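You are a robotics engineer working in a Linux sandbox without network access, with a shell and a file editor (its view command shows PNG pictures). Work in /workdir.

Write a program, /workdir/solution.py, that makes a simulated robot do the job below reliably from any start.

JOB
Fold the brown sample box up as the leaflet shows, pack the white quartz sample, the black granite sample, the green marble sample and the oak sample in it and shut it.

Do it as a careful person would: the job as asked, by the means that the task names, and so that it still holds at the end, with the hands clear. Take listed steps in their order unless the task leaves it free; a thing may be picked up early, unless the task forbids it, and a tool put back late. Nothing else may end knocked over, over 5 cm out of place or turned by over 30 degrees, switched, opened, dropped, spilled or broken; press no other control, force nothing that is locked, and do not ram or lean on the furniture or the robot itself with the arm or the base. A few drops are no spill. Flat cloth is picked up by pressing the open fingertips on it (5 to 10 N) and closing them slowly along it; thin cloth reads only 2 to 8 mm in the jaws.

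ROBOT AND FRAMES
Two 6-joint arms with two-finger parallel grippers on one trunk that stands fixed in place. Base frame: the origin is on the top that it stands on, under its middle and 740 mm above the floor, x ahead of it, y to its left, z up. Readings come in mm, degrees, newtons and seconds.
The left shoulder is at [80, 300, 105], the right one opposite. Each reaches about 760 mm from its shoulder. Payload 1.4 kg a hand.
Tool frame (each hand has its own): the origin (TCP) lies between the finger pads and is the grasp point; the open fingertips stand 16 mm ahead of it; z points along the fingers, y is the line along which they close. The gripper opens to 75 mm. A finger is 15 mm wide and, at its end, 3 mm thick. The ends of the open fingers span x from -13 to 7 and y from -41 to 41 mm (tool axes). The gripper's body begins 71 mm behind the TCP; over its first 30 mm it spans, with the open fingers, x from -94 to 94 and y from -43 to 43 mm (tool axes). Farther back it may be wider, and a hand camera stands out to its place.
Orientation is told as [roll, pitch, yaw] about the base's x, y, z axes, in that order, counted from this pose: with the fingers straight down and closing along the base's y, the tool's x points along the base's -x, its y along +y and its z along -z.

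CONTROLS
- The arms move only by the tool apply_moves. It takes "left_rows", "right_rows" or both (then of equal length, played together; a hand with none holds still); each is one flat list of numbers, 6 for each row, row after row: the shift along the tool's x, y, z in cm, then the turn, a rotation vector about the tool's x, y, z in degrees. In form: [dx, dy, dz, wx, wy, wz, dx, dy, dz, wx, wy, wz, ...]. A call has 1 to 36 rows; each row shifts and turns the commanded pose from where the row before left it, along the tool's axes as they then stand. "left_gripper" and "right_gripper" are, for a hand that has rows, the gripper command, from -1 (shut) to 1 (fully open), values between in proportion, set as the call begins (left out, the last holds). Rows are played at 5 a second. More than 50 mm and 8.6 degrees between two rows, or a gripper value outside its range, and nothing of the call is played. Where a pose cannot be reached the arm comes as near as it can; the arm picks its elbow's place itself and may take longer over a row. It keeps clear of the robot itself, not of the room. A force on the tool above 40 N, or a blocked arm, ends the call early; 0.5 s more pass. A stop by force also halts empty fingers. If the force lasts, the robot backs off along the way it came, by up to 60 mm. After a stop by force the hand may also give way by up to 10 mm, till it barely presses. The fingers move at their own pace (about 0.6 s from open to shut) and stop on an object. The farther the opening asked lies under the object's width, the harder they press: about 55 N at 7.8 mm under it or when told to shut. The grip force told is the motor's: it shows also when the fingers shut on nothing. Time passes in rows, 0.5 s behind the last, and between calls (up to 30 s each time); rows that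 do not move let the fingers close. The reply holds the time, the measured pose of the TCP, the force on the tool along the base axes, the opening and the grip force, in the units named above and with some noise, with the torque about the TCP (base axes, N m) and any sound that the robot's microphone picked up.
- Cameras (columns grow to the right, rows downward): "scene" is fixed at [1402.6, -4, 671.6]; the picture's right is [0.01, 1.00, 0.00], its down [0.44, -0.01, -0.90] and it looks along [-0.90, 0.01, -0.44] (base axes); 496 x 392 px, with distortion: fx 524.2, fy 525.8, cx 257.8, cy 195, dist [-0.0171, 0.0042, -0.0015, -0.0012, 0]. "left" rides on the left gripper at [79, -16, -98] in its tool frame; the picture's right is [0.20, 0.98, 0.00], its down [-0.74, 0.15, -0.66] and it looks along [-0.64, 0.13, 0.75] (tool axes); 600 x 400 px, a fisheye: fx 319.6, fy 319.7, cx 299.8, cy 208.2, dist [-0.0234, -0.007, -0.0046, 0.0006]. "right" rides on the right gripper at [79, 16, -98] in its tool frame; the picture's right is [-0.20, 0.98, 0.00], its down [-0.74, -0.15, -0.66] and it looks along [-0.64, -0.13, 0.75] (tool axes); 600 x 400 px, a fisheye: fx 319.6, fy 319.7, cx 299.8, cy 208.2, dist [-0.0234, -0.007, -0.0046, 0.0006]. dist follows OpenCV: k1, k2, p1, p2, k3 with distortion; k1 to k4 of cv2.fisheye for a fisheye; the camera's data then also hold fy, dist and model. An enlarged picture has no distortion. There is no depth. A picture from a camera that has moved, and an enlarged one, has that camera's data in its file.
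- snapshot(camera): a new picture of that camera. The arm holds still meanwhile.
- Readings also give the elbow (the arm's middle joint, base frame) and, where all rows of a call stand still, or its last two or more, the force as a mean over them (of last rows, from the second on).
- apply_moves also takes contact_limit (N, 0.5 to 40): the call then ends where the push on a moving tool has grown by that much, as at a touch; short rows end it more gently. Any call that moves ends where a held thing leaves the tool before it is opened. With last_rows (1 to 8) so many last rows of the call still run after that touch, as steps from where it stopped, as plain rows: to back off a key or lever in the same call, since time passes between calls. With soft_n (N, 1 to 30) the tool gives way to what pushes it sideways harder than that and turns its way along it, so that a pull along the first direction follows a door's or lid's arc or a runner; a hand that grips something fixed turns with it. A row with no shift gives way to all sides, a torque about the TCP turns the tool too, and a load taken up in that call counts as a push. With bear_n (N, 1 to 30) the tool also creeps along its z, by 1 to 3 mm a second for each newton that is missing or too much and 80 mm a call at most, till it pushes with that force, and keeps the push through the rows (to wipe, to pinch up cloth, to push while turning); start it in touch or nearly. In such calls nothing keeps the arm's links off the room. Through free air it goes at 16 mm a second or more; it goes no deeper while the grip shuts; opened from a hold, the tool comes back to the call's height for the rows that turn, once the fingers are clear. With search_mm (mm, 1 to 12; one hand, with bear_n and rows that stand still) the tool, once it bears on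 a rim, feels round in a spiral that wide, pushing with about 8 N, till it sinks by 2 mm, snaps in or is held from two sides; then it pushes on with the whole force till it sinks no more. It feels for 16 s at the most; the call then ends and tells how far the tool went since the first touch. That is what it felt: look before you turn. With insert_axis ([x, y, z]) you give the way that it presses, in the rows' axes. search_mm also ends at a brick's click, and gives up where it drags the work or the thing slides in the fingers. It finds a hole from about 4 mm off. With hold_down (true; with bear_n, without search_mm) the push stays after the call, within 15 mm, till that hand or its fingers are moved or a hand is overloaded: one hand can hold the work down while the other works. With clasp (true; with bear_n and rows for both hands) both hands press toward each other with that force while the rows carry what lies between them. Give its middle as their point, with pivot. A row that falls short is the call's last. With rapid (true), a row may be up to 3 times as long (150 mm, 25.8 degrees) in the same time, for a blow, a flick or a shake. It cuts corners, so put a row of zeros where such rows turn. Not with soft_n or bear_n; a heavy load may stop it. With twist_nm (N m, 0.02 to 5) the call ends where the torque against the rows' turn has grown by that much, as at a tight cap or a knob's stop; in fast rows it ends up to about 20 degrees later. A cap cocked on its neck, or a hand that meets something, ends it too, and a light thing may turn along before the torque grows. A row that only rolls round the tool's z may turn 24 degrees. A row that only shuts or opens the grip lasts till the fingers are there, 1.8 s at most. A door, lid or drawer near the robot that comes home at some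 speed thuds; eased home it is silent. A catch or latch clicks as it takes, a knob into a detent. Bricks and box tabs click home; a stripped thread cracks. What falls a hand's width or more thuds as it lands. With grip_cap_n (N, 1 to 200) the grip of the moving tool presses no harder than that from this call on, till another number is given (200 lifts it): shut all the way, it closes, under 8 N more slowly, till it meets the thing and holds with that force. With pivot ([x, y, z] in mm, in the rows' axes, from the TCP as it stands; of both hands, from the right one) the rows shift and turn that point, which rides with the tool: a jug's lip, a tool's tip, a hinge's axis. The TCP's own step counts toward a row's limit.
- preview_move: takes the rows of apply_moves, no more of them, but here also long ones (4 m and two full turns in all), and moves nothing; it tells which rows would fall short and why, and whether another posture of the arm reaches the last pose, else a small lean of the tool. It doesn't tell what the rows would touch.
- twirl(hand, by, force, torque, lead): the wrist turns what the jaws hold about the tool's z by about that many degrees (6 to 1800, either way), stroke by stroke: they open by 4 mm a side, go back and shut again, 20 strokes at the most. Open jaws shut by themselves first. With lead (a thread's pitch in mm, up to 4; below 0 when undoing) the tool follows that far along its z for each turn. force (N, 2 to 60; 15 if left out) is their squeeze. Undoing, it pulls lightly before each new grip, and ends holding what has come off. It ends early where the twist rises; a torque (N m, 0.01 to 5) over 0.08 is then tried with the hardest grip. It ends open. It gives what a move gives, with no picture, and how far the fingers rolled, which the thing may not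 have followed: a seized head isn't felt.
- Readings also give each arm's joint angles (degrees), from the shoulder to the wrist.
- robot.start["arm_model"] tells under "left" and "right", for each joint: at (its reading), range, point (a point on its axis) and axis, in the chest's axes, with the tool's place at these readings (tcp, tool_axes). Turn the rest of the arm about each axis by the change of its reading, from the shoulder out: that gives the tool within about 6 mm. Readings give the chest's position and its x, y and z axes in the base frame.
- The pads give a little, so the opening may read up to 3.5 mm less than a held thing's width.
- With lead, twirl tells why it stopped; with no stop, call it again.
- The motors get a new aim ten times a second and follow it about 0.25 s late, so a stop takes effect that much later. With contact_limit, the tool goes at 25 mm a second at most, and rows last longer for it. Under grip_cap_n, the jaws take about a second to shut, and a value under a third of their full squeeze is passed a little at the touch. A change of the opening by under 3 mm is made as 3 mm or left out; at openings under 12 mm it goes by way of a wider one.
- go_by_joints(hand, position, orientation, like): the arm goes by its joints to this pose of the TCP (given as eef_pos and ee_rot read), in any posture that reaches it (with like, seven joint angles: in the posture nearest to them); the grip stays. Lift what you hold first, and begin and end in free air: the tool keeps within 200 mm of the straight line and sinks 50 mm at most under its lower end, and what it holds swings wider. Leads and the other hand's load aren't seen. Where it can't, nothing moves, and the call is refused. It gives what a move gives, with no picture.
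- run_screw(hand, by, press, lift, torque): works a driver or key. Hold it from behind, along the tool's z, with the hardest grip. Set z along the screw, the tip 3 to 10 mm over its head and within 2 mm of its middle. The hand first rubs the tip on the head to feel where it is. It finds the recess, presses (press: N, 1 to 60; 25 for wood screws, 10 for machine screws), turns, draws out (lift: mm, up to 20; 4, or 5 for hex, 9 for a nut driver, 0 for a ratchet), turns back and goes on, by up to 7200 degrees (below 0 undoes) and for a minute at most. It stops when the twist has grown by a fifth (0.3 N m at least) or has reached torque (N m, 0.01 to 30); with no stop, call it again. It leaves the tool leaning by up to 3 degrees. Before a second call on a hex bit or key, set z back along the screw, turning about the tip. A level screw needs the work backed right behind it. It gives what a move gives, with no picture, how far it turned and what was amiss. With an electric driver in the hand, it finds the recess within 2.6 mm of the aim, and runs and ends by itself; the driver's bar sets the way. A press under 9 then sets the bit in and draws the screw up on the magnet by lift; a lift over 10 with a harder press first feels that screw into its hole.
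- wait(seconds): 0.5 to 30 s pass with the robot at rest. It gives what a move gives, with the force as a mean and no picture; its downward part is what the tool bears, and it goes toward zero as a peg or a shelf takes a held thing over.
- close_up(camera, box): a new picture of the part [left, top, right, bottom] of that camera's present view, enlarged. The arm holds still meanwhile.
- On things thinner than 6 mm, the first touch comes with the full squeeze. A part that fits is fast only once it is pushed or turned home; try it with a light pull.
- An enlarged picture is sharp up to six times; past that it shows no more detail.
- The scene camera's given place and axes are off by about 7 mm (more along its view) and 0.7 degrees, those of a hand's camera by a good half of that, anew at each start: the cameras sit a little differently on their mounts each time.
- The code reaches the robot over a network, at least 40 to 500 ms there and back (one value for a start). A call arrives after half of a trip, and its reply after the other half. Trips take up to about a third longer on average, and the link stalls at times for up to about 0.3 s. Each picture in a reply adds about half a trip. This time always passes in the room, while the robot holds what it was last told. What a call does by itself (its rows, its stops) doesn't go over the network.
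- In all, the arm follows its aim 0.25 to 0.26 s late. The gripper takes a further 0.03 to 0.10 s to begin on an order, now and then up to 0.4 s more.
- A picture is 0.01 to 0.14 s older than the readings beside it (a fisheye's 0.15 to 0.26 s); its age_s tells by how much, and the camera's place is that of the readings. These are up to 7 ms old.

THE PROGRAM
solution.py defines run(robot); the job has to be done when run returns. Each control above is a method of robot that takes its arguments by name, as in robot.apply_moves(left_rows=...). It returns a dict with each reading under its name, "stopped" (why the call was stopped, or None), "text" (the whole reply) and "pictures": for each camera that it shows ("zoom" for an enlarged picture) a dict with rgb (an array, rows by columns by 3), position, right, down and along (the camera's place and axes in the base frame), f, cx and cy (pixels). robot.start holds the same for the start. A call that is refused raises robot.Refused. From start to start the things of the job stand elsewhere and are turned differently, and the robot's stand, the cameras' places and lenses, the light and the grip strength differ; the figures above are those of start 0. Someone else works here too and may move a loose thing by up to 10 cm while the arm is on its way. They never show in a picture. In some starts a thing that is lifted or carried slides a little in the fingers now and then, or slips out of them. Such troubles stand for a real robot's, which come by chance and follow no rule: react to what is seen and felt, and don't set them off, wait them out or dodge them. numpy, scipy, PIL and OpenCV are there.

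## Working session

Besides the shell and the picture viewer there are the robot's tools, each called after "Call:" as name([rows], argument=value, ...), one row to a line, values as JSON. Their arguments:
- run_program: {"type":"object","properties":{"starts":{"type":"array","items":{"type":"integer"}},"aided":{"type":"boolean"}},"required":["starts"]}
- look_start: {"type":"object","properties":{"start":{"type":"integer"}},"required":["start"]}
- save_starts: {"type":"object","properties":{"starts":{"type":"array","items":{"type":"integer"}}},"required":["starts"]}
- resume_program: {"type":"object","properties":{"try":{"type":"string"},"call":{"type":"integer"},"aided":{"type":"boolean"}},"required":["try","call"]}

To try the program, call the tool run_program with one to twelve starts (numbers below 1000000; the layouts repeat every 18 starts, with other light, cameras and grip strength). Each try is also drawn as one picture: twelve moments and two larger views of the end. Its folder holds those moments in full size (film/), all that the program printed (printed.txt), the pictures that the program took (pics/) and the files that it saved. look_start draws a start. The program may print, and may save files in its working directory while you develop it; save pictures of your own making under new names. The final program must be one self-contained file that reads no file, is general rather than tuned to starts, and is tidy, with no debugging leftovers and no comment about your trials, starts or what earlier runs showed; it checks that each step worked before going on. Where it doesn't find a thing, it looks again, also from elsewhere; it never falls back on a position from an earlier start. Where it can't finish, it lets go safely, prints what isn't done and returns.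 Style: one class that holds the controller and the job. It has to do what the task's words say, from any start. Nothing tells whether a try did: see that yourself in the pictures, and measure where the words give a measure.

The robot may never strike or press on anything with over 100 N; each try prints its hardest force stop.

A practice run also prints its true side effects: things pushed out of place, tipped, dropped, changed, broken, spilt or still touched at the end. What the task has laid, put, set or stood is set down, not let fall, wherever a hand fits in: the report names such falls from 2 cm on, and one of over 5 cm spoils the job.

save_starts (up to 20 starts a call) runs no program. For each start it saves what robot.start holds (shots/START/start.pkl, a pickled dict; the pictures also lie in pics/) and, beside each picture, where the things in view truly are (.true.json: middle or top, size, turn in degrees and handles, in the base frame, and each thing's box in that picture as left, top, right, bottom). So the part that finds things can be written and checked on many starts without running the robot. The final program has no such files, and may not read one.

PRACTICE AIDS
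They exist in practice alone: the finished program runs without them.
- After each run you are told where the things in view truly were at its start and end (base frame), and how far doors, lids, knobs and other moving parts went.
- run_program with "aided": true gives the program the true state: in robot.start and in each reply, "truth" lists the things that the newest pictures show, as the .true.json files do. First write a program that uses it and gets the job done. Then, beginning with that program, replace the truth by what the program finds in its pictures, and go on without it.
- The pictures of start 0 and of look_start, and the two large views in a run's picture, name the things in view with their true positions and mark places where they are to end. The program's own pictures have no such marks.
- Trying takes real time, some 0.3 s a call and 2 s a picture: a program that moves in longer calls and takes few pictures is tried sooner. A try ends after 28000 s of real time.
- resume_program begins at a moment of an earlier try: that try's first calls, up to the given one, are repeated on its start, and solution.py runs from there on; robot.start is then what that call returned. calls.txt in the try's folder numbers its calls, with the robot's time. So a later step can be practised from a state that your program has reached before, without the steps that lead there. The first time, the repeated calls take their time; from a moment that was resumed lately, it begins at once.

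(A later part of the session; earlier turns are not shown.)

```bash
cd /workdir; cat src/e_see.py
```

```text
    # -------------------------------------------------------------------------------- seeing

    def state(self):
        return np.r_[(*self.offset.values(), self.place, [self.angles[name] for name in CREASES], np.zeros(6))]

    def camera(self, shot, state=None):
        """The true place and axes of the camera that took a picture."""
        state = self.state() if state is None else state
        errors, jolt = state[ERRORS[shot.camera]], state[JOLT]
        if shot.camera == 'scene':
            return shot.eye + errors[:3], turn_by(errors[3:]) @ shot.axes
        tip, axes = forward(shot.camera, shot.joints + errors)
        axes = turn_by(jolt[3:]) @ axes
        return tip + jolt[:3] + axes @ (shot.eye + self.mount[shot.camera]), axes @ shot.axes

    def spots(self, shot, points, state=None):
        eye, axes = self.camera(shot, state)
        return pixels(shot.picture, (points - eye) @ axes)

    def shot_of(self, camera, picture):
        tip, axes = self.read(camera) if camera in HANDS else (ZERO, np.eye(3))
        edges = edge_maps(picture['rgb'])
        shot = Shot(camera, picture, inverse(camera, tip, axes) if camera in HANDS else None, (picture['position'] - tip) @ axes,
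                    axes.T @ np.stack([picture[key] for key in ('right', 'down', 'along')], 1),
                    edges, cache(lambda: softened(edges, 2, 41, np.float16)), np.zeros(edges.shape[2:], np.uint8))
        shot.clear[4:-4, 4:-4] = 1
        if camera in HANDS:
            cv2.circle(shot.clear, (round(picture['cx']), round(picture['cy'])), 400, 0, 160)
            shot.clear[335:] = 0
            for side in (1, -1):
                corners = (FINGER + self.jaws(camera) / 2 * EY) * [1, side, 1]
                cv2.fillConvexPoly(shot.clear, cv2.convexHull(pixels(picture, (corners - shot.eye) @ shot.axes).astype(np.int32)), 0)
        eye, axes = self.camera(shot)
        parts = [(height * UP, POLE_FOOT_RADIUS if height < POLE_FOOT_HEIGHT else POLE_RADIUS + height / 30) for height in range(10, 700, 20)]
        for hand in HANDS:
            parts += list(zip(balls(hand, self.joints(hand), self.jaws(hand)), RADII))[:FIRST_FOREARM if hand == camera else None]
        for middle, radius in parts:
            ray = (middle - eye) @ axes
            if ray[2] > .3 * length(ray):
                cv2.circle(shot.clear, pixels(picture, ray).astype(int).tolist(), int(picture['f'] * (radius + 5) / length(ray)), 0, -1)
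        return shot

    def snap(self, camera, points=None):
        """A new picture. That of the scene camera is enlarged on these points, or on the box."""
        if camera in HANDS:
            return self.shot_of(camera, self.call('snapshot', camera=camera)['pictures'][camera])
        spots = self.spots(self.lenses[camera], self.in_room(Aim(card_points(self.angles)[1], np.eye(3))).tip if points is None else points)
        size = self.lenses[camera].clear.shape[::-1]
        box = np.r_[(spots.min(0) - 12).clip(0, np.subtract(size, 40)), (spots.max(0) + 12).clip(40, size)]
        return self.shot_of(camera, self.call('close_up', camera=camera, box=box.tolist())['pictures']['zoom'])

    def sighting(self, shot, state):
        """The card's lines as a picture should show them, and how much each point counts."""
        axes, origin = frame_of(state[PLACE])
        lines, seen = box_lines(dict(zip(CREASES, state[ANGLES])), (self.camera(shot, state)[0] - origin) @ axes)
        spots, ahead = self.spots(shot, np.stack([lines.points, lines.points + lines.ways]) @ axes.T + origin, state)
        return Lines(spots, ahead - spots, lines.dark), seen * shot.clear[cells_of(shot.clear, spots)] * length(ahead - spots).clip(max=1)

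    def slopes(self, shot, state):
        """How the pixels of the card's lines move with each tracked number: [point, 2, number]."""
        def spots(state):
            axes, origin = frame_of(state[PLACE])
            return self.spots(shot, box_lines(dict(zip(CREASES, state[ANGLES])), None)[0].points @ axes.T + origin, state)

        return np.stack([spots(state + .01 * unit) for unit in np.eye(len(state))], -1) / .01 - spots(state)[..., None] / .01

    def snapped(self, shot, state, slopes, reaches):
        """Draws the card's lines onto the edges nearby. Gives the state, how well it matches and what the picture tells."""
        start, prior = self.state(), np.linalg.inv(self.doubts)
        for reach in reaches:
            lines, weights = self.sighting(shot, state)
            used, offs = weights > 0, np.arange(-reach, reach + .1, .5)
            normals = (lines.ways[:, ::-1] * [-1, 1] / (length(lines.ways)[:, None] + 1e-9))[used]
            probes = lines.points[used, None] + normals[:, None] * offs[:, None]
            layers = (lines.dark * len(DIRECTIONS) + direction_across(lines.ways))[used, None] + 0 * offs
            found = ndimage.map_coordinates(shot.edges.reshape(-1, *shot.clear.shape), [layers, probes[..., 1], probes[..., 0]], float, 1)
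            found *= shot.clear[cells_of(shot.clear, probes)] / 255
            best = (found * np.exp(-(offs / reach) ** 2 / 2.9)).argmax(1)
            strength = found[np.arange(len(best)), best] * (abs(offs[best]) < reach) * weights[used]
            rows, step = dot(np.swapaxes(slopes[used], 1, 2), normals[:, None]), 0 * state
            for _ in range(4):
                trust = strength / (1 + ((offs[best] - rows @ step) / max(1, reach / 4)) ** 2) ** 1.5 / 4
                told = rows.T * trust @ rows
                step = np.linalg.solve(told + prior, rows.T @ (trust * offs[best]) + prior @ (start - state))
            state = state + step
        matched = strength @ np.exp(-(offs[best] - rows @ step) ** 2 / 2)
        return Fit(matched - (state - start) @ prior @ (state - start) / 2, matched / (weights.sum() + 10), weights.sum(), state, told + prior)

    def aligned(self, shot):
        """The best fit of the box to a picture, sought among all states that the present doubts allow."""
        state = self.state()
        slopes, (lines, weights) = self.slopes(shot, state), self.sighting(shot, state)
        used = weights > 0
        guesses = np.random.default_rng(0).multivariate_normal(0 * state, 1.2 * self.doubts, 4000, method='cholesky')
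        cells = cells_of(shot.clear, lines.points[used] + np.moveaxis(slopes[used] @ guesses.T, -1, 0))
        scores = shot.soft()[(1 * lines.dark[used], direction_across(lines.ways[used]), *cells)] * shot.clear[cells] @ weights[used]
        starts = [state, *(state + guesses[np.argsort(-scores)[:6]])]
        state = max((self.snapped(shot, start, slopes, (9, 6, 4)) for start in starts), key=lambda fit: fit.score).state
        return self.snapped(shot, state, self.slopes(shot, state), (4, 3, 3))

    def take_in(self, fit):
        self.offset = {camera: fit.state[part] for camera, part in ERRORS.items()}
        self.place, self.angles = fit.state[PLACE], dict(zip(CREASES, fit.state[ANGLES]))
        self.doubts[:-6, :-6] = np.linalg.inv(fit.certainty)[:-6, :-6]

    def outline_scores(self, shot, lines, middle, count, cell, yaws):
        """How well level lines match a picture [yaw, x, y], with their frame at each cell of a square around `middle`."""
        rim = int(length(lines.points[:, :2]).max() / cell) + 1
        grid = square_grid(middle, count + rim, cell)
        edges = np.array([[cv2.dilate(part, np.ones((3, 3))) for part in kind] for kind in shot.edges])
        scores, heights = np.zeros((len(yaws), 2 * count + 1, 2 * count + 1), np.float32), np.round(lines.points[:, 2] / 8)
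        for height in np.unique(heights):
            level = Lines(*(field[heights == height] for field in lines))
            spots, along_x, along_y = self.spots(shot, grid + level.points[:, 2].mean() * UP + np.array([ZERO, EX, EY])[:, None, None])
            ways = np.array([c * (along_x - spots) + s * (along_y - spots) for c, s in zip(*cos_sin(DIRECTIONS))])
            cells = cells_of(shot.clear, spots)
            maps = softened(edges[(slice(None), direction_across(ways), *cells)], 1, int(105 / cell)) * shot.clear[cells] * length(ways).clip(max=1).astype(np.float32)
            for score, yaw in zip(scores, yaws):
                corners = np.round(level.points @ turn_by(yaw * UP).T / cell).astype(int) + rim
                directions = np.round((azimuth_of(level.ways) + yaw) / 15).astype(int) % len(DIRECTIONS)
                for (x, y, _), direction, dark in zip(corners, directions, level.dark):
                    score += maps[int(dark), direction, x:x + 2 * count + 1, y:y + 2 * count + 1]
        return scores

    def blocks_in(self, shot, middle, reach):
        """The blocks of a sample's size that a picture shows near a point, the clearest first."""
        yaws, count, tones = np.arange(0, 90, 3.), int(reach / 2), tints(shot.picture)
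        grid, scores = square_grid(middle, count, 2), self.outline_scores(shot, sample_lines(), middle, count, 2, yaws)
        cells = cells_of(shot.clear, self.spots(shot, CELLS[self.tray]))
        tray, colours = tones[(slice(None), *cells)][:, shot.clear[cells] > 0], sample_colours(*tones)
        if tray.shape[1] > 30:
            colours &= length(np.moveaxis(tones, 0, -1) - np.median(tray, 1)) > .25
        cells = cells_of(shot.clear, self.spots(shot, square_grid(middle, count + 9, 2) + (TRAY_FLOOR + SAMPLE_HEIGHT) * UP))
        *shares, shown = ndimage.uniform_filter(1. * np.array([*colours * shot.clear, shot.clear])[(slice(None), *cells)], (1, 19, 19))[:, 9:-9, 9:-9]
        shares = shares / shown.clip(.5)
        merits = scores.max(0) * shares.sum(0).clip(0, .7) ** .5
        return [Block(merits[cell], np.array([*grid[cell][:2], yaws[scores[(slice(None), *cell)].argmax()]]), shares[(slice(None), *cell)])
                for cell in peaks_of(merits, grid, 6, lambda a, b: length(a - b) / SAMPLE) if merits[cell] > 3.5]

    def map_table(self, shots):
        """Maps what stands on the table and where it ends. What no picture shows is kept off as a low thing."""
        views = []
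        for camera in ERRORS:
            own = [(shot, tints(shot.picture), cells_of(shot.clear, self.spots(shot, CELLS))) for shot in shots if shot.camera == camera]
            bright, yellow, red = np.hstack([tones[(slice(None), *cells)][:, shot.clear[cells] > 0] for shot, tones, cells in own])
            lit = np.percentile(bright + yellow, 90)
            pale = .45 * np.median(yellow[woody(bright + yellow - lit, yellow, red)])
            for shot, (bright, yellow, red), cells in own:
                labels = ndimage.label(woody(bright + yellow - lit, yellow, red) & (yellow > pale) & (shot.clear > 0))[0]
                wood = (np.bincount(labels.ravel()) > labels.size / 30)[labels] & (labels > 0)
                far = np.where(shot.clear[cells], length(CELLS - self.camera(shot)[0]) if camera in HANDS else 740, 999)
                views.append([far] + [field[cells] for field in (bright + yellow - lit, yellow, red, wood)]
                             + [wood[cells_of(wood, self.spots(shot, CELLS + 100 * UP))]])
        far, warmth, yellow, red, wood, clear_above = np.swapaxes(views, 0, 1)
        shown, patch = far < 750, np.ones((3, 3))
        other = ndimage.binary_dilation(ndimage.binary_opening(shown & (wood == 0), patch[None]), patch[None])
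        table = ndimage.binary_opening((shown & ~other).any(0), patch)
        table |= (length(CELLS[..., None, :2] - MOUNTS[:, :2]) < MOUNTS[:, 2] + 25).any(-1)
        under_box = gap_to_box(self.in_box(Aim(CELLS, np.eye(3))).tip[..., None, :], 0, self.angles) < 15
        blue = np.take_along_axis(shown & (yellow < .12) & (warmth < -.45), far.argmin(0)[None], 0)[0]
        self.tray = largest_patch(ndimage.binary_opening(blue & largest_patch(table), patch[:2, :2]))
        beside_tray = distances_to(self.tray) < 30
        dark = shown.any(0) & ~(shown & ((warmth > -.42) | (red > .45))).any(0)
        void = ndimage.binary_dilation(ndimage.binary_opening(dark & ~beside_tray, patch, 3), patch, 2) & ~table & ~self.tray
        tall = ndimage.binary_closing(ndimage.binary_opening(shown.any(0) & ~table & ~void & ~beside_tray, patch, 2), patch, 3)
        labels, count = ndimage.label(tall)
        on_table, seen_over = (ndimage.mean(cells, labels, range(count + 1))[labels] for cells in (largest_patch(table), clear_above.any(0)))
        tall = ndimage.binary_opening(tall & (on_table > .2) & ~under_box, patch, 2)
        void |= shown.any(0) & (distances_to(largest_patch(table)) > -35) & ~table & ~tall & ~beside_tray & ~under_box
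        self.to_void, self.to_tall = distances_to(void), distances_to(tall & (seen_over < .85))
        self.to_thing = distances_to(ndimage.binary_opening(~table & ~void & ~under_box, patch) | self.tray | tall)

    # -------------------------------------------------------------------------------- looking

    def doubt(self, part, by):
        index = np.arange(len(self.doubts))[part]
        self.doubts[index, index] += np.square(by)

    def doubt_angles(self, creases, by):
        self.doubt([ANGLES.start + CREASES.index(name) for name in creases], by)

    def worth(self, shot, creases):
        """How much a picture tells of the box's place, and of the angles of these creases."""
        state, bent_state = self.state(), self.state()
        bent_state[ANGLES] += 4 * np.isin(CREASES, creases)
        lines, weights = self.sighting(shot, state)
        (x, y), (along_x, along_y) = (self.sighting(shot, bent_state)[0].points - lines.points).T, lines.ways.T
        return np.sqrt(weights.sum()) + 2 * np.sqrt(weights @ abs(x * along_y - y * along_x).clip(max=3))

    def view(self, target, creases=None, hands=HANDS, shunned=()):
        """Takes a picture of a point (of the box, if creases are given), from elsewhere than the shunned ones."""
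        options = []
        for hand in hands:
            aims = viewpoints(hand, target, (215, 265) if creases is not None else (250, 300, 350))
            joints = joints_for(hand, aims)
            middles = balls(hand, joints, 75.)
            rooms = np.min([3 * spare(joints), self.gap_to_all(middles),
                            gap_between_arms(middles, bulk(OTHER[hand], REST[OTHER[hand]])[1]), np.full(len(joints), 30)], 0)
            for index in np.flatnonzero(rooms > ENOUGH):
                shot = self.lenses[hand]._replace(joints=joints[index] - self.offset[hand])
                eye = self.camera(shot)[0]
                merit = (eye - target)[2] / 8 if creases is None else self.worth(shot, creases)
                merit += min([length(eye - self.camera(old)[0]) for old in shunned] + [160]) / 8 + rooms[index] / 3
                options.append((merit - length(joints[index] - self.joints(hand)) / 50, hand, picked(aims, index)))
        if not options:
            raise RuntimeError('no camera gets a view')
        _, hand, aim = max(options, key=lambda option: option[0])
        self.go_to({hand: aim})
        return self.snap(hand)

    def view_box(self, creases=(), **options):
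        wanted = np.isin(list(PANELS), creases)[OWNERS]
        points = box_lines(self.angles, None)[0].points
        target = .7 * points[wanted].mean(0) + .3 * points.mean(0) if wanted.any() else points.mean(0) / 2
        return self.view(self.in_room(Aim(target, np.eye(3))).tip, creases, **options)

    def follow(self, shots):
        """Corrects what is tracked by the pictures that match it, and gives their fits."""
        fits = []
        for shot in shots:
            self.doubt(ERRORS[shot.camera], .1 * (shot.camera in HANDS))
            fits.append(self.aligned(shot))
            if fits[-1].match > MATCH:
                self.take_in(fits[-1])
        return fits

    def fits_well(self, shots):
        return all(fit.shown < 40 or fit.match > GOOD_MATCH[shot.camera] for shot, fit in zip(shots, self.follow(shots)))

    def locate_box(self, shots, place, reach, turn):
        """The likeliest places of the box within this reach and this turn of a place."""
        yaws, count = place[2] + np.arange(-turn, turn, 3.), int(reach / 5)
        lines, seen = box_lines(self.angles, 999 * UP)
        lines, scores = Lines(*(field[(seen > 0) & (abs(lines.ways[:, 2]) < .15)] for field in lines)), 0
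        for shot in shots:
            bright, yellow, red = tints(shot.picture)
            wood = cv2.morphologyEx(np.uint8(woody(bright + yellow - 5.7, yellow, red)), cv2.MORPH_CLOSE, np.ones((9, 9)))
            found = self.outline_scores(shot._replace(clear=shot.clear * cv2.erode(wood, np.ones((9, 9)))), lines, place, count, 5, yaws)
            scores = scores + ndimage.maximum_filter(found, (3, 9, 9), mode='wrap').clip(0) ** 2 + found / 10
        best = np.unravel_index(np.argsort(-scores, axis=None)[:30000], scores.shape)
        places = square_grid(place, count, 5)[best[1:]] + yaws[best[0], None] * UP
        return [places[index] for index in peaks_of(scores[best], places, 4, lambda a, b: apart(a, b) / 60)]

    def settle_on(self, guesses, shots):
        """Takes the guess at the box's place that fits the pictures best, if it fits most of them, and tells whether it does."""
        known, outcomes = (self.offset, self.place, self.angles, self.doubts), []
        for guess in guesses:
            self.offset, self.place, self.angles, self.doubts = known[0], guess, known[2], known[3].copy()
            self.doubt(PLACE, FIRST_DOUBTS[PLACE])
            fits = [fit for fit in self.follow(shots) if fit.match > MATCH]
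            outcomes.append((sum(fit.score for fit in fits), len(fits) > len(shots) / 2, (self.offset, self.place, self.angles, self.doubts)))
        _, found, best = max(outcomes, key=lambda outcome: outcome[0])
        self.offset, self.place, self.angles, self.doubts = best if found else known
        return found

    def survey(self):
        """Pictures of the table all round, from the hands held high and from the scene camera."""
        shots = []
        for swings in ((0, 0), (-45, 15), (-85, 25), (25, -85), (15, -45)):
            self.go_to({hand: drawn_in(hand, swing) for hand, swing in zip(HANDS, swings)})
            shots += [self.snap(hand) for hand, swing in zip(HANDS, swings) if swing <= 0]
        self.go_to({})
        return shots + [self.snap('scene', np.array([(0, 300, 0), (0, -480, 0), (300, -480, 0), (560, -100, 0), (560, 200, 0)]))]

    def find_box(self, shots):
        """Finds the box from these pictures and from nearer ones, which it adds to them."""
        for turn in range(3):
            guesses, views = self.locate_box(shots[-12:], (250, 0, 0), 400, 180), []
            self.place = guesses[turn]
            for hand in ('left', 'left', 'right', 'right'):
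                with suppress(RuntimeError):
                    views.append(self.view_box(hands=[hand], shunned=views))
            shots += views
            for hand in HANDS:
                error = mount_error([shot for shot in shots if shot.camera == hand], self.robot.start[f'{hand}_opening'])
                self.mount[hand] = self.mount[hand] if error is None else error
            if self.settle_on(guesses, views + [self.snap('scene')]):
                return
        raise RuntimeError('the box is not to be seen')

    def measure(self, creases, shots):
        """Finds the angles of these creases by trying them all, together with those of the crease that each hangs on.
        Tells whether the pictures leave no doubt."""
        jolts, sure = [fit.state[JOLT] for fit in self.follow(shots)], True
        for name in sorted(creases, key=CREASES.index):
            parent = PANELS[name].parent
            tried = {name: range(-9, 140, 3), **{parent: range(0, 97, 6) for _ in range(parent in creases)}}
            trials, scores = np.array(list(product(*tried.values())), float), []
            for angles in trials:
                self.angles.update(zip(tried, angles))
                scores.append(0.)
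                for shot, jolt in zip(shots, jolts):
                    lines, weights = self.sighting(shot, np.r_[self.state()[:-6], jolt])
                    scores[-1] += shot.soft()[(1 * lines.dark, direction_across(lines.ways), *cells_of(shot.clear, lines.points))] @ weights
            best = trials[np.argmax(scores)]
            self.angles.update(zip(tried, best))
            sure &= max(scores) > np.max(scores, where=abs(trials.sum(1) - best.sum()) > 15, initial=-99) + 2
        self.doubt_angles(creases, 2)
        return self.fits_well(shots) and sure

    def track(self, shots):
        """Follows the box in these pictures. Where they do not show it as they should, it is sought around its place."""
        known = self.offset, self.place, self.angles, self.doubts.copy()
        if not self.fits_well(shots):
            guesses = [known[1], self.place]
            self.offset, self.place, self.angles, self.doubts = known
            wide = self.snap('scene', self.place * [1, 1, 0] + 380 * toward(np.arange(0, 360, 45)))
            self.settle_on(guesses + self.locate_box(shots + [wide], self.place, 130, 39), shots + [wide])

    def inspect(self, creases):
        """Measures where the box is and how these creases stand. What is not as expected gets a second look."""
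        self.doubt(PLACE, (3, 3, 2))
        self.doubt_angles(creases, 6)
        expected, self.angles, shots = self.angles, dict(self.angles), []
        for turn in range(3):
            shots.append(self.view_box(creases, shunned=shots[1:]))
            if not turn:
                shots.insert(0, self.snap('scene'))
            self.track(shots)
            if self.measure(creases, shots) and (turn or all(abs(self.angles[name] - expected[name]) < 25 for name in creases)):
                break

    def find_samples(self, names, middle):
        """Finds these samples near a point, looking from more and more sides till each has shown its own colour."""
        taken = [place for name, place in self.sample_places().items() if name not in names]
        blocks, shots, middle = [], [], middle * [1, 1, 0]
        for turn in range(7):
            target = middle + 20 * UP + (turn > 3) * 110 * toward(120 * turn)
            with suppress(RuntimeError):
                shots.append(self.view(target, shunned=shots))
                blocks += [block for block in self.blocks_in(shots[-1], target, 170)
                           if all(length((block.place - place)[:2]) > 25 for place in taken)]
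            found = merged(blocks)
            if turn and len(found) >= len(names):
                merits = np.array([block.merit * block.shares.clip(0, .5) for block in found]).T[[list(SLOTS).index(name) for name in names]]
                rows, columns = optimize.linear_sum_assignment(np.log(merits + .1), True)
                if merits[rows, columns].min() > 3:
                    self.samples.update({name: found[column].place for name, column in zip(names, columns)})
                    return shots
        raise RuntimeError('a sample is not to be seen')

    def sample_places(self):
        return {**self.samples, **{name: self.in_room(Aim(np.array([*SLOTS[name], 0]), np.eye(3))).tip for name in self.packed}}

    def tray_middle(self):
        if not self.tray.any():
            raise RuntimeError('the tray is not to be seen')
        return CELLS[self.tray].mean(0)
```

```bash
cd /workdir; cat src/f_plan.py
```

```text
    # -------------------------------------------------------------------------------- finding room

    def in_room(self, aim):
        return carried(aim, *frame_of(self.place))

    def in_box(self, aim):
        axes, origin = frame_of(self.place)
        return carried(aim, axes.T, -origin @ axes)

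    def gap_to_things(self, middles):
        """An arm's least gap to the robot and to what stands on the table, but for the box."""
        tips = middles[..., FIRST_FINGER:FIRST_FINGER + 2, :]
        gaps = [gap_to_robot(middles), gap_to_table(middles), np.where(tips[..., 2] < 16, looked_up(self.to_void, tips), 999).min(-1)]
        for field, height in ((self.to_thing, LOW_THINGS), (self.to_tall, TALL_THINGS)):
            aside, above = looked_up(field, middles[..., 2:, :]), middles[..., 2:, 2] - height
            gaps.append((np.hypot(aside.clip(0), above.clip(0)) + np.maximum(aside, above).clip(max=0) - RADII[2:]).min(-1))
        return np.min(gaps, 0)

    def gap_to_all(self, middles):
        axes, origin = frame_of(self.place)
        return np.minimum(self.gap_to_things(middles), gap_to_box((middles[..., 2:, :] - origin) @ axes, RADII[2:], self.angles))

    def gap_round_box(self, places, angles, creases=(), slid=True):
        """The box's least gap, at each of these places, to things and to the table's edge; and that to the robot's mounts
        of the card that stands up or hangs on these creases. Unless the box is slid there, only the latter card counts."""
        flat, points = card_points(angles)
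        moving, borne = np.array([hangs_on(name, creases) for name in POINT_OWNERS]), length(flat[:, :2] - [0, 10]) < 120

        def gaps_at(places):
            axes, origin = frame_of(places)
            placed = origin[:, None] + points @ np.swapaxes(axes, 1, 2)
            things = np.where(points[:, 2] < LOW_THINGS + 20, looked_up(self.to_thing, placed), looked_up(self.to_tall, placed))
            high = placed[:, moving | slid & (points[:, 2] > 5), None, :2]
            return np.min([things[:, moving | slid].min(1, initial=999), looked_up(self.to_void, placed[:, borne]).min(1),
                           (length(high - MOUNTS[:, :2]) - MOUNTS[:, 2]).min((1, 2), initial=999)], 0)

        return in_parts(gaps_at, places)

    def ways_to(self, hand, goal):
        """Joint paths [way, step, joint] from a hand's aim to a goal, what each costs, and the arm's balls."""
        first, last, rest = (joints_for(hand, aim) for aim in (self.aim[hand], goal, REST[hand]))
        middle, swing = (first + last) / 2, np.arange(6) == 0
        paths, costs = [], []
        for via, rise in product((middle, np.where(swing, first, last), np.where(swing, last, first), rest), (0, 7, 15, 26, 40)):
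            lift = np.array([0, -rise, 0, 0, 0, 0])
            corners = np.array([first, first + lift, via + lift, last + lift, last])
            covered = np.r_[0, np.cumsum(length(np.diff(corners, axis=0)) + 1e-3)]
            paths.append(np.stack([np.interp(np.linspace(0, covered[-1], 121), covered, joint) for joint in corners.T], 1))
            costs.append(covered[-1] / 50)
        paths = np.array(paths)
        middles = balls(hand, paths[:, ::4], max(self.jaws(hand), goal.jaws))
        before_foot = dot(middles[:, :, FIRST_HAND - 1] - FOOT[hand], toward(paths[:, ::4, 0]))
        gaps = np.minimum(self.gap_to_all(middles), before_foot - 20)
        tips = middles[:, :, FIRST_FINGER]
        wanted = np.min([gaps[:, end] + length(tips - tips[:, end]) / 5 for end in ([0], [-1])], 0).clip(max=38 if self.carrying else 22)
        return paths, np.array(costs) + (wanted - gaps).max(1).clip(0), middles

    def travel(self, goals, berth=20):
        """Takes hands through free air to their aims, by the shortest of some ways that keep clear of everything.
        Tells whether there was one."""
        options, goals = {}, {hand: goal for hand, goal in goals.items() if length(goal.tip - self.aim[hand].tip) > .1}
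        if not goals:
            return True
        for hand in HANDS:
            if hand in goals:
                options[hand] = self.ways_to(hand, goals[hand])
            else:
                options[hand] = None, np.zeros(2), np.array(bulk(hand, self.aim[hand])[1:])[:, None]
        (_, left_costs, left), (_, right_costs, right) = options.values()
        gaps = np.array([gap_between_arms(way, right) for way in left])
        if len(goals) == 1:
            gaps[:] = gaps.min(int('left' in goals), keepdims=True)
        gone = np.arange(gaps.shape[-1])
        wanted = np.minimum(gaps[0, 0, 0] + gone, gaps[0, 0, -1] + gone[::-1]).clip(max=berth) - 1
        costs = left_costs[:, None] + right_costs + 4 * (wanted - gaps).max(-1).clip(0)
        if not costs.min() < 45:
            return False
        chosen = dict(zip(HANDS, np.unravel_index(costs.argmin(), costs.shape)))
        poses = {hand: forward(hand, options[hand][0][chosen[hand]]) for hand in goals}
        rows = np.max([np.maximum(length(np.diff(tips, axis=0)) / 42, length(turn_of(np.swapaxes(axes[1:], 1, 2) @ axes[:-1])) / 7)
                       for tips, axes in poses.values()], 0).cumsum()
        picks = np.searchsorted(rows, np.linspace(0, rows[-1], 2 + int(rows[-1]))[1:-1]).tolist() + [119]
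        self.move({hand: [Aim(tips[k + 1], axes[k + 1], goals[hand].jaws) for k in picks[:-1]] + [goals[hand]]
                   for hand, (tips, axes) in poses.items()}, mm=50, still=2)
        return True

    def go_to(self, goals):
        """Takes hands to their aims. One that has none, and does not hold the box, goes to its rest."""
        rests = {hand: REST[hand]._replace(jaws=self.aim[hand].jaws) for hand in HANDS if not self.holding or hand == self.worker}
        if not self.travel({**rests, **goals}):
            for hand in 2 * list(rests):
                self.travel({hand: rests[hand]})
            if not self.travel(goals) and not self.travel(goals, berth=4):
                raise RuntimeError('there is no free way for the hands')

    def rehearse(self, step, angles):
        """The aims [style, aim] that a step's manoeuvre would go through, and the ways to hold the box for it."""
        present, self.angles, aims = self.angles, angles, {}
        for hand, styles in step.styles.items():
            ways = []
            for style in styles:
                self.rehearsal = []
                step.script(*style)
                ways.append(stacked(self.rehearsal))
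            aims[hand] = stacked(ways)
        self.angles, self.rehearsal = present, None
        return Plan(step, angles, aims, step.holds and step.holds(angles))

    def room_of(self, hand, ways, place):
        """The room that a hand has along each of these ways in the box's frame, and its balls as asked for."""
        ways = carried(ways, *frame_of(place))
        room = 3 * spare(joints_for(hand, ways)).min(-1)
        near = np.flatnonzero(room > -15)
        reach, standing, asked = bulk(hand, picked(ways, near))
        room[near] = np.min([3 * reach, self.gap_to_things(standing), gap_to_robot(asked, 10)], 0).min(-1, initial=AMPLE)
        return room, dict(zip(near, np.stack([standing, asked], 1)))

    def choose(self, plan, place):
        """The hand, the style and the hold that leave the most room for a step with the box at this place.
        A style that has failed counts as having less."""
        best = Choice(-15., None, None, None, None)
        for hand, aims in plan.aims.items():
            rooms, bulks = self.room_of(hand, aims, place)
            if plan.holds and rooms.max() > best.room:
                hardest = length(aims.push[0, :, :2]).argmax()
                holds = bearing(plan.holds, aims.push[0, hardest])
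                hold_rooms, hold_bulks = self.room_of(OTHER[hand], holds, place)
            for style in np.argsort(-rooms)[:3]:
                room, hold = rooms[style], None
                if plan.holds and room > best.room:
                    twists = abs(np.cross(aims.tip[style, hardest] - holds.tip[:, -1], aims.push[style, hardest])[:, 2])
                    in_line = np.where(twists < twists.min() + 225, hold_rooms, -99)
                    good = np.flatnonzero(in_line > max(best.room, min(room, in_line.max()) - 20))
                    if not len(good):
                        continue
                    held = np.array([hold_bulks[index][:, -1:] for index in good])
                    close = np.argsort(length(bulks[style][1, :, FIRST_HAND] - held[:, 1, 0, FIRST_HAND].mean(0)))[:12:2]
                    gaps = np.minimum(gap_between_arms(bulks[style][:, close], held).min((1, 2)), hold_rooms[good])
                    pick = np.argmax(gaps.clip(max=ENOUGH + 6) + gaps / 10 - twists[good] / 25)
                    hold = good[pick]
                    room = min(room, gaps[pick], gap_between_arms(bulks[style][:, None], hold_bulks[hold][:, -1:]).min())
                setbacks = self.setbacks[plan.step.words, hand, plan.step.styles[hand][style]]
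                if (room := max(room - 9 * setbacks, min(room, LEAST + 1))) > best.room:
                    best = Choice(room, hand, plan.step.styles[hand][style], picked(aims, style), plan.holds and picked(plan.holds, hold))
        return best

    def room_for(self, plan, place):
        return min(self.choose(plan, place).room, self.gap_round_box(place[None], plan.angles, plan.step.result, slid=False)[0])

    def reach_at(self, places, plan, moments=6):
        """A quick upper bound of the room that a step has at each of these places."""
        axes, origin = frame_of(places[:, None])
        best = np.full(len(places), -99.)
        for hand, aims in plan.aims.items():
            for style in range(len(aims.tip)):
                rooms = np.full(len(places), AMPLE)
                for moment in np.linspace(0, aims.tip.shape[1] - 1, moments).astype(int):
                    left = rooms > best.clip(0)
                    aim = carried(picked(aims, (style, moment)), axes[left, 0], origin[left, 0])
                    rooms[left] = np.minimum(rooms[left], 3 * spare(joints_for(hand, aim)))
                best = np.maximum(best, np.where(rooms > 0, rooms, -99))
        return best

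    def handles(self):
        """The walls by which the box can be taken."""
        return [90 - 90 * sign for sign, name in NAME.items() if self.angles[f'{name} side'] > 55] + [FRONT] * self.locked

    def moving_plan(self, way):
        if self.handles():
            script, styles = self.carry, [(wall, along, lean) for wall, along in product(self.handles(), (1, -1))
                                          for lean in ((0, 20, 35, 50) if wall == FRONT else (0, 12, 25))
                                          if clear_of_box(on_wall(wall, along, lean, 32), self.angles, LID_PANELS) > 5]
        else:
            script, styles = self.drag, list(product((0, 170), range(0, 360, 45), (90, -90)))
        return self.rehearse(Step('move the box', partial(script, way), dict.fromkeys(HANDS, styles), None, {}), self.angles)

    def grip_rooms(self, places, wanted, here):
        """The room [grip, x, y, yaw] that each grip for moving the box has at the wanted places."""
        def rooms_at(hand, way, places):
            ways = carried(way, *frame_of(places[:, None]))
            return self.room_of(hand, ways._replace(jaws=ways.jaws + 0 * ways.tip[..., 0]), ZERO)[0]

        plan, rooms = self.moving_plan(np.array([self.place, self.place])), []
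        for hand, aims in plan.aims.items():
            for index, style in enumerate(plan.step.styles[hand]):
                room = np.full(wanted.shape, np.nan)
                room = self.known_rooms.setdefault((hand, style), room) if self.handles() else room
                room[here] = np.nan
                new = wanted & np.isnan(room)
                room[new] = in_parts(partial(rooms_at, hand, picked(aims, (index, [0, 1, aims.tip.shape[1] // 2]))), places[new])
                rooms.append(np.where(wanted, room, -99))
                room[here] = np.nan
        return np.array(rooms)

    def routes(self):
        """The places that the box can be slid to, what the way to each costs, and a function that tells that way as far
        as its first grip lasts. Flat card cannot be turned."""
        places = PLACES.copy() if self.handles() else PLACES[:, :, :1] * [1, 1, 0] + self.place[2] * UP
        here = np.unravel_index(apart(places, self.place).argmin(), places.shape[:3])
        places[here], listed = self.place, places.reshape(-1, 3)
        gaps = self.gap_round_box(listed, self.angles).reshape(places.shape[:3])
        gaps[here] = BERTH
        rooms = self.grip_rooms(places, gaps > -12, here)
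        usable = rooms > -3
        usable[(slice(None), *here)] = rooms[(slice(None), *here)] > -15
        spots = np.r_[np.arange(len(listed)), np.flatnonzero(usable) % len(listed)]
        nodes, tolls = np.full(usable.shape, -1), (1 + ((ENOUGH - rooms).clip(0) / 4) ** 2 + ((BERTH - gaps).clip(0) / 5) ** 2)[usable]
        nodes[usable] = held = np.arange(len(listed), len(spots))
        edges = [(spots[held], held, REGRIP + tolls), (held, spots[held], tolls)]
        for stride in product((-1, 0, 1), repeat=3):
            beside = np.roll(nodes, stride, (1, 2, 3))[usable]
            far = apart(listed[spots[beside]], listed[spots[held]]) / 20
            near = (beside >= 0) & (far > 0) & (far < 5) & (places.shape[2] > 1 or not stride[2])
            edges.append((held[near], beside[near], (far * tolls)[near]))
        starts, ends, weights = map(np.concatenate, zip(*edges))
        start = np.ravel_multi_index(here, gaps.shape)
        costs, before = csgraph.dijkstra(csr_matrix((weights, (starts, ends)), (len(spots),) * 2), indices=start, return_predecessors=True)
        reached = np.flatnonzero(np.isfinite(costs[:len(listed)]))

        def first_leg(goal):
            node, leg = reached[apart(listed[reached], goal).argmin()], []
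            while node != start:
                leg, node = [listed[spots[node]]] + leg if node >= len(listed) else [], before[node]
            return np.array(leg or [self.place, goal])

        return listed[reached], costs[reached], first_leg

    def find_place(self, plans, places, costs):
        """The place that serves the first of these steps and as many of those after it as can be, and its merit."""
        bounds, shortlists = AMPLE, []
        for plan in plans:
            bounds = np.minimum(bounds, self.gap_round_box(places, plan.angles, plan.step.result))
            places, costs, bounds = places[bounds > 0], costs[bounds > 0], bounds[bounds > 0]
            bounds = np.minimum(bounds, self.reach_at(places, plan))
            places, costs, bounds = places[bounds > 0], costs[bounds > 0], bounds[bounds > 0]
            if not len(places):
                break
            shortlists.append((places, bounds, 2 * len(shortlists) - costs / (10 if self.handles() else 3)))
        best, found = -99, None
        for count, (places, bounds, merits) in reversed(list(enumerate(shortlists, 1))):
            order, hopes = list(plans[:count]), bounds.clip(max=ENOUGH + 4) + merits
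            for _ in range(150 if count > 1 else 400):
                hopes[bounds.clip(max=ENOUGH) + merits < best + .5] = -99
                index = hopes.argmax()
                if hopes[index] <= -99:
                    break
                room, least = min(bounds[index], ENOUGH), max(best - merits[index], LEAST)
                for turn, plan in enumerate(order):
                    room = min(room, self.choose(plan, places[index]).room)
                    if room <= least:
                        order.insert(0, order.pop(turn))
                        break
                else:
                    best, found = room + merits[index], places[index]
                hopes -= (ENOUGH - room) / 2 * np.exp(-(apart(places, places[index]) / 50) ** 2)
                hopes[index] = -99
        return found, best
```

```bash
cd /workdir; cat src/g_fold.py
```

```text
    # -------------------------------------------------------------------------------- working on the box

    def work(self, *aims, mm=30., still=0):
        """Takes the working hand through aims in the box's frame, while the other one holds the box."""
        if self.rehearsal is not None:
            self.rehearsal += aims
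            return
        ways = {self.worker: [self.in_room(aim._replace(tip=aim.tip + self.level * UP)) for aim in aims]}
        if self.holding:
            ways[OTHER[self.worker]] = [bearing(self.holding, aim.push) for aim in ways[self.worker]]
        self.move(ways, mm, still)

    def pause(self, seconds):
        if self.rehearsal is None:
            self.call('wait', seconds=seconds)

    def height_reached(self):
        return 0. if self.rehearsal is not None else self.pose(self.worker)[0][2] - self.level

    def meets_push(self):
        push = self.aim[self.worker].push if self.rehearsal is None else None
        return push is None or self.felt(self.worker) @ push > .4 * push @ push

    def land(self, aim):
        """Sets the working hand down on the table. Its heights then count from where it has felt the table."""
        self.work(raised(aim, 20), raised(aim, 8), raised(aim, 2), raised(aim, -5))
        self.level = self.height_reached()

    def has_sample(self):
        """Whether the jaws are as far apart as a sample is wide, or as it is thick: it may have come to stand on its edge."""
        return any(abs(self.jaws(self.worker) - size) < 5 for size in (SAMPLE, SAMPLE_HEIGHT))

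    def hold_lid(self, angle, force):
        if self.rehearsal is None:
            aim = self.in_room(behind_lid(0, 90, angle, push=-force * UP))
            self.holding = aim._replace(axes=self.holding.axes)

    # -------------------------------------------------------------------------------- the manoeuvres
    # They are written in the box's frame. A style is one way to hold the hand for them.

    def riding(self, aim, way):
        """The aims of a hand that rides along with the box through these places."""
        aims = self.in_box(carried(aim, *frame_of(way)))._replace(jaws=np.full(len(way), aim.jaws))
        return [picked(aims, index) for index in range(len(way))]

    def arrive(self, goal, doubts):
        if self.rehearsal is None:
            self.place = np.array(goal)
            self.doubt(PLACE, doubts)

    def drag(self, way, y, heading, side):
        """Slides the flat blank with the fingertips pressed on it. They slip a little, so they go farther than it is to."""
        touch, shifts = Aim(np.array([0, y, CARD]), tool(heading, 20, heading + side)), (way - way[0]) * [1, 1, 0] @ frame_of(way[0])[0]
        aheads = np.gradient(shifts, axis=0) / (length(np.gradient(shifts, axis=0))[:, None] + .1)
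        end = touch._replace(tip=touch.tip + 1.1 * shifts[-1] + 6 * aheads[-1])
        self.work(raised(touch, 75))
        self.work(raised(touch, 20), raised(touch, 6), touch, touch._replace(push=-9 * UP))
        self.work(*[touch._replace(tip=touch.tip + 1.1 * shift, push=3.5 * ahead - 9 * UP) for shift, ahead in zip(shifts, aheads)],
                  end._replace(push=3.5 * aheads[-1] - 9 * UP), mm=8, still=1)
        self.work(end._replace(push=-6 * UP), end, raised(end, 10), raised(end, 75))
        self.arrive(way[-1], 2 * [5 + length(shifts[-1]) / 8] + [3])

    def carry(self, way, wall, along, lean):
        """Slides the box over the table by one of its walls."""
        opened, aims = on_wall(wall, along, lean, 32), self.riding(on_wall(wall, along, lean), way)
        self.work(raised(opened, 50))
        self.work(opened, mm=15)
        self.work(aims[0], still=3)
        self.work(*aims[1:], mm=18)
        opened = self.riding(opened, way)[-1]
        self.work(opened, still=2)
        self.work(raised(opened, 50))
        self.arrive(way[-1], (6, 6, 3))

    def catch_edge(self, at, edge):
        """Slides the back of the shut fingers over the table and presses it on the card's edge."""
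        self.land(at(edge + 12, 0, 0, -7))
        self.work(at(edge + 12, 0, 0, -7, (0, -4)), at(edge + 2, 0, 0, -7, (-4.5, -4)),
                  at(edge, 0, 0, -7, (-7, -4)), at(edge, 0, 0, -7, (-7, -2)))

    def fold_side(self, sign, flip, y):
        """Lifts a side by the fingers' friction on its edge and bends it far beyond square. Where it slips off,
        it stays a little raised, so that a fingertip gets under it."""
        at, first = across(sign * HALF * EX + y * EY, sign * EX, flip), self.angles[f'{NAME[sign]} side']
        self.work(at(WALL + 12, 65, 0, -7))
        if first < 55:
            for _ in range(4):
                self.catch_edge(at, WALL)
                self.work(swept(at, 14, -7, 7, 4.3), swept(at, 22, -7, 7, 4.7), swept(at, 34, -5, 6, 5.3), mm=3)
                if first > 25 or self.meets_push():
                    break
                self.work(at(WALL - 4, 28, 0, -7, (-2, 0)), at(WALL + 12, 32, 0, -7), mm=12)
            else:
                raise RuntimeError('the side slips off the finger')
            self.work(swept(at, 46, -3, 4.5, 5.3), swept(at, 60, 0, 3, 5.3), mm=4)
        else:
            self.work(at(WALL + 12, 28, 0))
        self.work(at(16, 34, 0, 0, (-5, 0)), at(-7, 35, 0, 4, (-4, -1)), at(-22, 31, 0, 8, (-4.5, -2)), at(-29.5, 25.5, 0, 8, (-4, -2.7)), mm=6)
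        self.pause(8)
        self.work(at(-23, 40, 0, 8), at(20, 60, 0, 4), at(30, 80, 0))

    def nudge_side(self, sign, flip):
        at = across(sign * HALF * EX, sign * EX, flip)
        self.work(at(35, 80, 0))
        self.work(at(35, 36, 0), at(6, 36, 0), at(6, 36, 0, 0, (-1, 0)), at(30, 45, 0), at(30, 80, 0), mm=10)

    def fold_ear(self, sign, end):
        """Sweeps an ear round with one finger, pinches it toward its side wall, and sets that wall upright again.
        The finger leans so as to push low down: a push on the ear's top would tip the wall in and jam the ear."""
        crease, out, on = np.array([sign * HALF, end * EAR_CREASE, 0.]), sign * EX, end * EY

        def at(x, y, high=30., jaws=46., lean=0., push=ZERO):
            return by_finger(crease + out * x + on * (y + 6) + high * UP, tool(90 * end, lean, 90 - 90 * sign), jaws, sign * end, push)

        def round_at(angle):
            (c, s), inward, upward = cos_sin(angle), np.clip(angle / 45 - 1, 0, 1), np.clip(angle / 90 - .5, 0, 1)
            return at(7 + 5 * inward - (46 - 6 * inward) * s, (45 - 9 * inward) * c + 1.5, 20 + 10 * upward, 46, 18 - 18 * upward,
                      -1.5 * (out * c + on * s) * np.clip(angle / 30, 0, 1))

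        first = min(self.angles[f'{NAME[sign]} {END[end]} ear'] - 32, 40)
        self.work(raised(round_at(first), 58))
        self.work(*map(round_at, np.linspace(first, 135, 12)), mm=9)
        self.work(at(-22, -38, jaws=24), mm=10, still=2)
        self.work(at(-5, -40, jaws=8)._replace(jaws=5 if end > 0 else 21), mm=10, still=5)
        self.work(at(-26, -25), at(-26, -25, 62), at(-24, -48, 62), at(-24, -48, 36), at(-44, -48, 36), at(-44, -48, 80), mm=12)

    def crease_top(self, flip):
        """Bends the inner wall up by its edge and back over the front wall, which creases the wall's top."""
        at, edge = across(-HALF * EY, -EY, flip), -HALF - FRONT_END
        self.work(at(edge + 12, 65, 0, -7))
        self.catch_edge(at, edge)
        for far, high, lean, push in ((98, 14, -7, (-7, 0)), (90, 33, -7, (-7, 0)), (75, 49, -7, (-6.5, -1.5)), (58, 52, -5, (-6, -2.5))):
            self.work(at(far, high, 0, lean, push), mm=4)
        for bend, push in ((95, (-4.5, -3)), (110, (-3.5, -3.5)), (125, (-2.5, -4))):
            far, high = on_strip(12, bend, 35)
            self.work(at(far + 3, high, 0, 0, push), mm=6)
        self.pause(6)
        self.work(at(48, 62, 0), at(88, 70, 0), at(93, 90, 0), mm=12)

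    def raise_front(self, flip):
        """Takes the front wall up by the inner wall, which stands on it."""
        at = across(-HALF * EY, -EY, flip)
        first, bend = self.angles['front wall'], self.angles['wall top'] + self.angles['inner wall']

        def held(wall, strip, jaws=0., force=0.):
            (c, s), (far, high) = cos_sin(wall), 26 * np.array(cos_sin(strip))
            return at(WALL * c + far, WALL * s + high + CARD / 2, jaws, 0, (-force * s, force * c), 0)

        self.work(raised(held(first, first + bend, 44), 50))
        self.work(held(first, first + bend, 44), mm=15)
        self.work(held(first, 90), still=3)
        for angle in np.linspace(first, 90, 7)[1:]:
            self.work(held(angle, 90, 0, 4), mm=8)
        self.pause(5)
        self.work(held(70, 90, 0, 2), held(45, 90), mm=10)
        self.work(held(45, 95, 44), still=2)
        self.work(raised(held(45, 95, 44), 45))

    def lock_front(self, flip):
        """Rolls the inner wall over the ears with one finger, pinches it to the front wall and draws its tabs home."""
        at = across(-HALF * EY + 12 * tool(90 * flip - 90)[:, 0], -EY, flip)
        first, bend = self.angles['front wall'], self.angles['wall top'] + self.angles['inner wall']

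        def inner(far, high, jaws=52, push=(0, 0)):
            return at(far, high, jaws, 0, push, -1)

        def astride(high, jaws, down=0):
            return at(-3.3 - max(jaws - 12, 0) / 2, high, jaws, 0, (0, -down), 0)

        if first < 80 or bend < 150:
            far, high = on_strip(first, bend, 33)
            self.work(inner(far + 25, 110))
            self.work(inner(far + 25, high), mm=15)
            self.work(inner(far, high), mm=8)
            for wall, more, along, push in ((38, 58, 34, (-1, 0)), (55, 62, 33, (-1, 0)), (70, 66, 31, (-1, -.5)), (85, 72, 31, (-1.5, -1.5)),
                                            (88, 88, 33, (-.5, -4)), (88, 104, 36, (0, -5)), (88, 118, 37, (.5, -5))):
                if wall > min(first + 5, 86):
                    self.work(inner(*on_strip(wall, max(more, bend + 5), along), push=push), mm=6)
            self.work(inner(-36, 30, 46, (0, -7)), mm=5)
            self.work(inner(-30, 26, 38, (0, -8)), mm=5)
        else:
            self.work(astride(85, 38))
        for _ in range(4):
            for high, jaws, down in ((22, 24, 4), (22, 12, 4), (10, 24, 2)):
                self.work(astride(np.clip(self.height_reached() - 13, high, 32), jaws, down), mm=15, still=2)
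            if self.height_reached() < 18:
                break
        else:
            raise RuntimeError('the inner wall does not come down')
        self.work(astride(8, 18), still=2)
        self.work(astride(8, 12), still=2)
        for light in (8, 12, 8, 16, 8, 12, 8):
            if self.heard.count('click') > 1:
                break
            self.work(astride(20, 16), still=1)
            for self.squeeze in (FULL_GRIP, light):
                self.work(astride(20, 0), still=3)
            if self.heard.count('click') < 2:
                self.work(astride(10, 0, 14), astride(10, 0), mm=4)
            self.work(astride(8, 16), still=2)
        self.squeeze, top = FULL_GRIP, Aim(np.array([0, 5.5 - HALF, WALL + 2]), tool(90 * flip - 90))
        self.work(astride(8, 26), still=1)
        self.work(astride(80, 26), mm=15)
        self.work(raised(top, 30), still=2)
        self.work(raised(top, 8), top, top._replace(push=-17 * UP), mm=8)
        self.work(raised(top, 5), raised(top, 45))
        if self.rehearsal is None and not self.locked:
            raise RuntimeError('the tabs have not clicked home')

    def raise_back(self, way, lean):
        """Tips the box back by its front wall. That creases the back wall, which then holds the lid up."""
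        grip = partial(on_wall, FRONT, way, lean)
        self.work(raised(grip(36), 50))
        self.work(grip(36), mm=15)
        self.work(grip(), still=3)
        self.work(*[raised(grip(tilt=tilt), -3) for tilt in range(10, 91, 10)], mm=12)
        self.pause(8)
        self.work(*[raised(grip(tilt=tilt), -1) for tilt in range(75, -1, -15)], mm=15)
        self.work(grip(36), still=2)
        self.work(raised(grip(36), 50))

    def roll_wing(self, sign, slant):
        """Takes a wing of the raised lid between the fingers and rolls it up."""
        back, lid = self.angles['back wall'], self.angles['lid']
        high, (c_slant, s_slant) = max(back, 44 - lid), cos_sin(slant)

        def at(back, angle, jaws=0., twist=0.):
            (origin, along, inward), (c, s) = on_lid(back, lid), cos_sin(angle)
            out = sign * EX * c + inward * s
            return Aim(origin + along * (226 - LID_CREASE) + sign * WING_CREASE * EX + 23 * out,
                       fingers(-along * c_slant - out * s_slant, -out), jaws, ZERO, -sign * twist * along)

        first = np.clip(self.angles[f'{NAME[sign]} lid wing'], 0, 60)
        self.work(drawn_back(at(back, first, 40), 55))
        self.work(at(back, first, 40), mm=15)
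        self.work(at(back, first), still=3)
        self.work(at(high, first), *[at(high, angle, twist=.15) for angle in np.linspace(first, 130, 7)[1:]])
        self.pause(3)
        self.work(at(high, 110), at(high, 90), at(back, 76))
        self.work(at(back, 76, 24), still=2)
        self.work(drawn_back(at(back, 76, 24), 55))

    def roll_flap(self, way, slant):
        """Rolls the lid's flap up. It is left short of square: its spring is what keeps the lid shut."""
        back, lid, (c_slant, s_slant) = self.angles['back wall'], self.angles['lid'], cos_sin(slant)

        def at(back, angle, jaws=0., twist=0.):
            (origin, along, inward), (c, s) = on_lid(back, lid), cos_sin(angle)
            out = along * c + inward * s
            return Aim(origin + along * (FLAP_CREASE - LID_CREASE) + 14 * out - 5 * way * EX,
                       fingers(-out * c_slant - way * EX * s_slant, -way * EX), jaws, ZERO, twist * EX)

        first = np.clip(self.angles['lid flap'], 0, 45)
        self.work(drawn_back(at(back, first, 40), 55))
        self.work(at(back, first, 40), mm=15)
        self.work(at(back, first), still=3)
        self.work(*[at(back + t * (4 - lid - back), first + t * (112 - first), twist=.15) for t in np.linspace(0, 1, 9)[1:]], mm=15)
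        self.pause(8)
        self.work(at(9 - lid, 85), at(20 - lid, 65))
        self.work(at(20 - lid, 60, 44), still=2)
        self.work(drawn_back(at(24 - lid, 58, 44), 55))

    def press_wing(self, sign, heading, lean):
        """Presses a wing flat onto the lid, so that it springs back to a little more than square."""
        axes = tool(heading, lean, 90 - 90 * sign)

        def at(far, high, inward=0., down=0.):
            return Aim(np.array([sign * (WING_CREASE + far), 205, high]), axes, 0., np.array([-sign * inward, 0, -down]))

        self.work(at(40, 75))
        self.work(at(40, 22))
        self.work(at(10, 25, 1), at(-5, 27, 4), at(-20, 23, 4, 1), mm=7, still=2)
        self.work(at(-26, 15, 3, 3), at(-27, 7, 1, 6), mm=5)
        self.pause(2)
        self.work(at(-15, 30), at(10, 75), mm=12)

    def set_down(self, held):
        """Sets the sample down, and lets go of it once it has felt that the sample stands."""
        held = held._replace(jaws=0.)
        self.work(raised(held, CARRYING_HEIGHT))
        self.work(raised(held, 22), raised(held, 8), raised(held, 3), raised(held, -1.5)._replace(push=-UP), mm=15)
        if self.rehearsal is None:
            if not self.has_sample() or self.height_reached() > held.tip[2] + 16:
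                raise RuntimeError('the sample does not stand in its place')
            self.carrying = None
        self.work(held._replace(jaws=54), still=2)
        self.work(raised(held, 70)._replace(jaws=54))

    def put_in(self, slot, heading, lean):
        self.set_down(Aim(np.array([*slot, CARD + GRIP_HEIGHT]), tool(heading, lean, heading + 180)))

    def fold_lid(self, heading):
        """Creases the lid. That takes a push which would slide the box, unless the other hand holds it."""
        way = lid_way(heading, self.angles, 48)
        self.work(way[0])
        self.work(*way[1:8], mm=20)
        self.work(*way[8:], mm=12)
        self.pause(2)
        self.work(behind_lid(heading, 90, 20), behind_lid(heading, 65, 20, 118), behind_lid(heading, 45, 15, 130, 25),
                  behind_lid(heading, 45, 15, 170, 45), mm=20)

    def shut_lid(self, heading, toward_front, x):
        """Bends the flap in while the other hand, which holds the lid ajar, lowers it."""
        axes = tool(heading, 50, toward_front)

        def at(lid, angle, far, force=0., off=0.):
            (origin, along, inward), (c, s) = on_lid(90, lid), cos_sin(angle)
            out, into = along * c + inward * s, inward * c - along * s
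            return Aim(origin + along * (FLAP_CREASE - LID_CREASE) + far * out - (4 + off) * into + x * EX, axes, 0., force * into)

        ajar = AJAR['lid']
        self.work(at(ajar, 60, 28, off=25))
        self.work(at(ajar, 60, 28), at(ajar, 80, 28, 2), at(ajar, 106, 28, 3.5), mm=8)
        self.hold_lid(78, 2)
        self.work(at(78, 104, 22, 4), mm=6)
        self.hold_lid(80, 2)
        self.work(at(78, 104, 16, off=30), mm=10)
        self.hold_lid(86, 3)
        self.work(raised(drawn_back(at(78, 104, 16, off=30), 30), 20))

    def press_lid(self, flip):
        """Presses with one finger on the lid and one on the front wall, which leaves the lid flush."""
        at = across(-HALF * EY, -EY, flip)
        self.work(at(-2, 100, 24))
        self.work(at(-2, 62, 24), at(-2, WALL + 3, 24), at(-2, WALL + 1, 24, 0, (0, -5)), mm=8)
        self.work(at(-2, 60, 24), at(-2, 100, 24))
```

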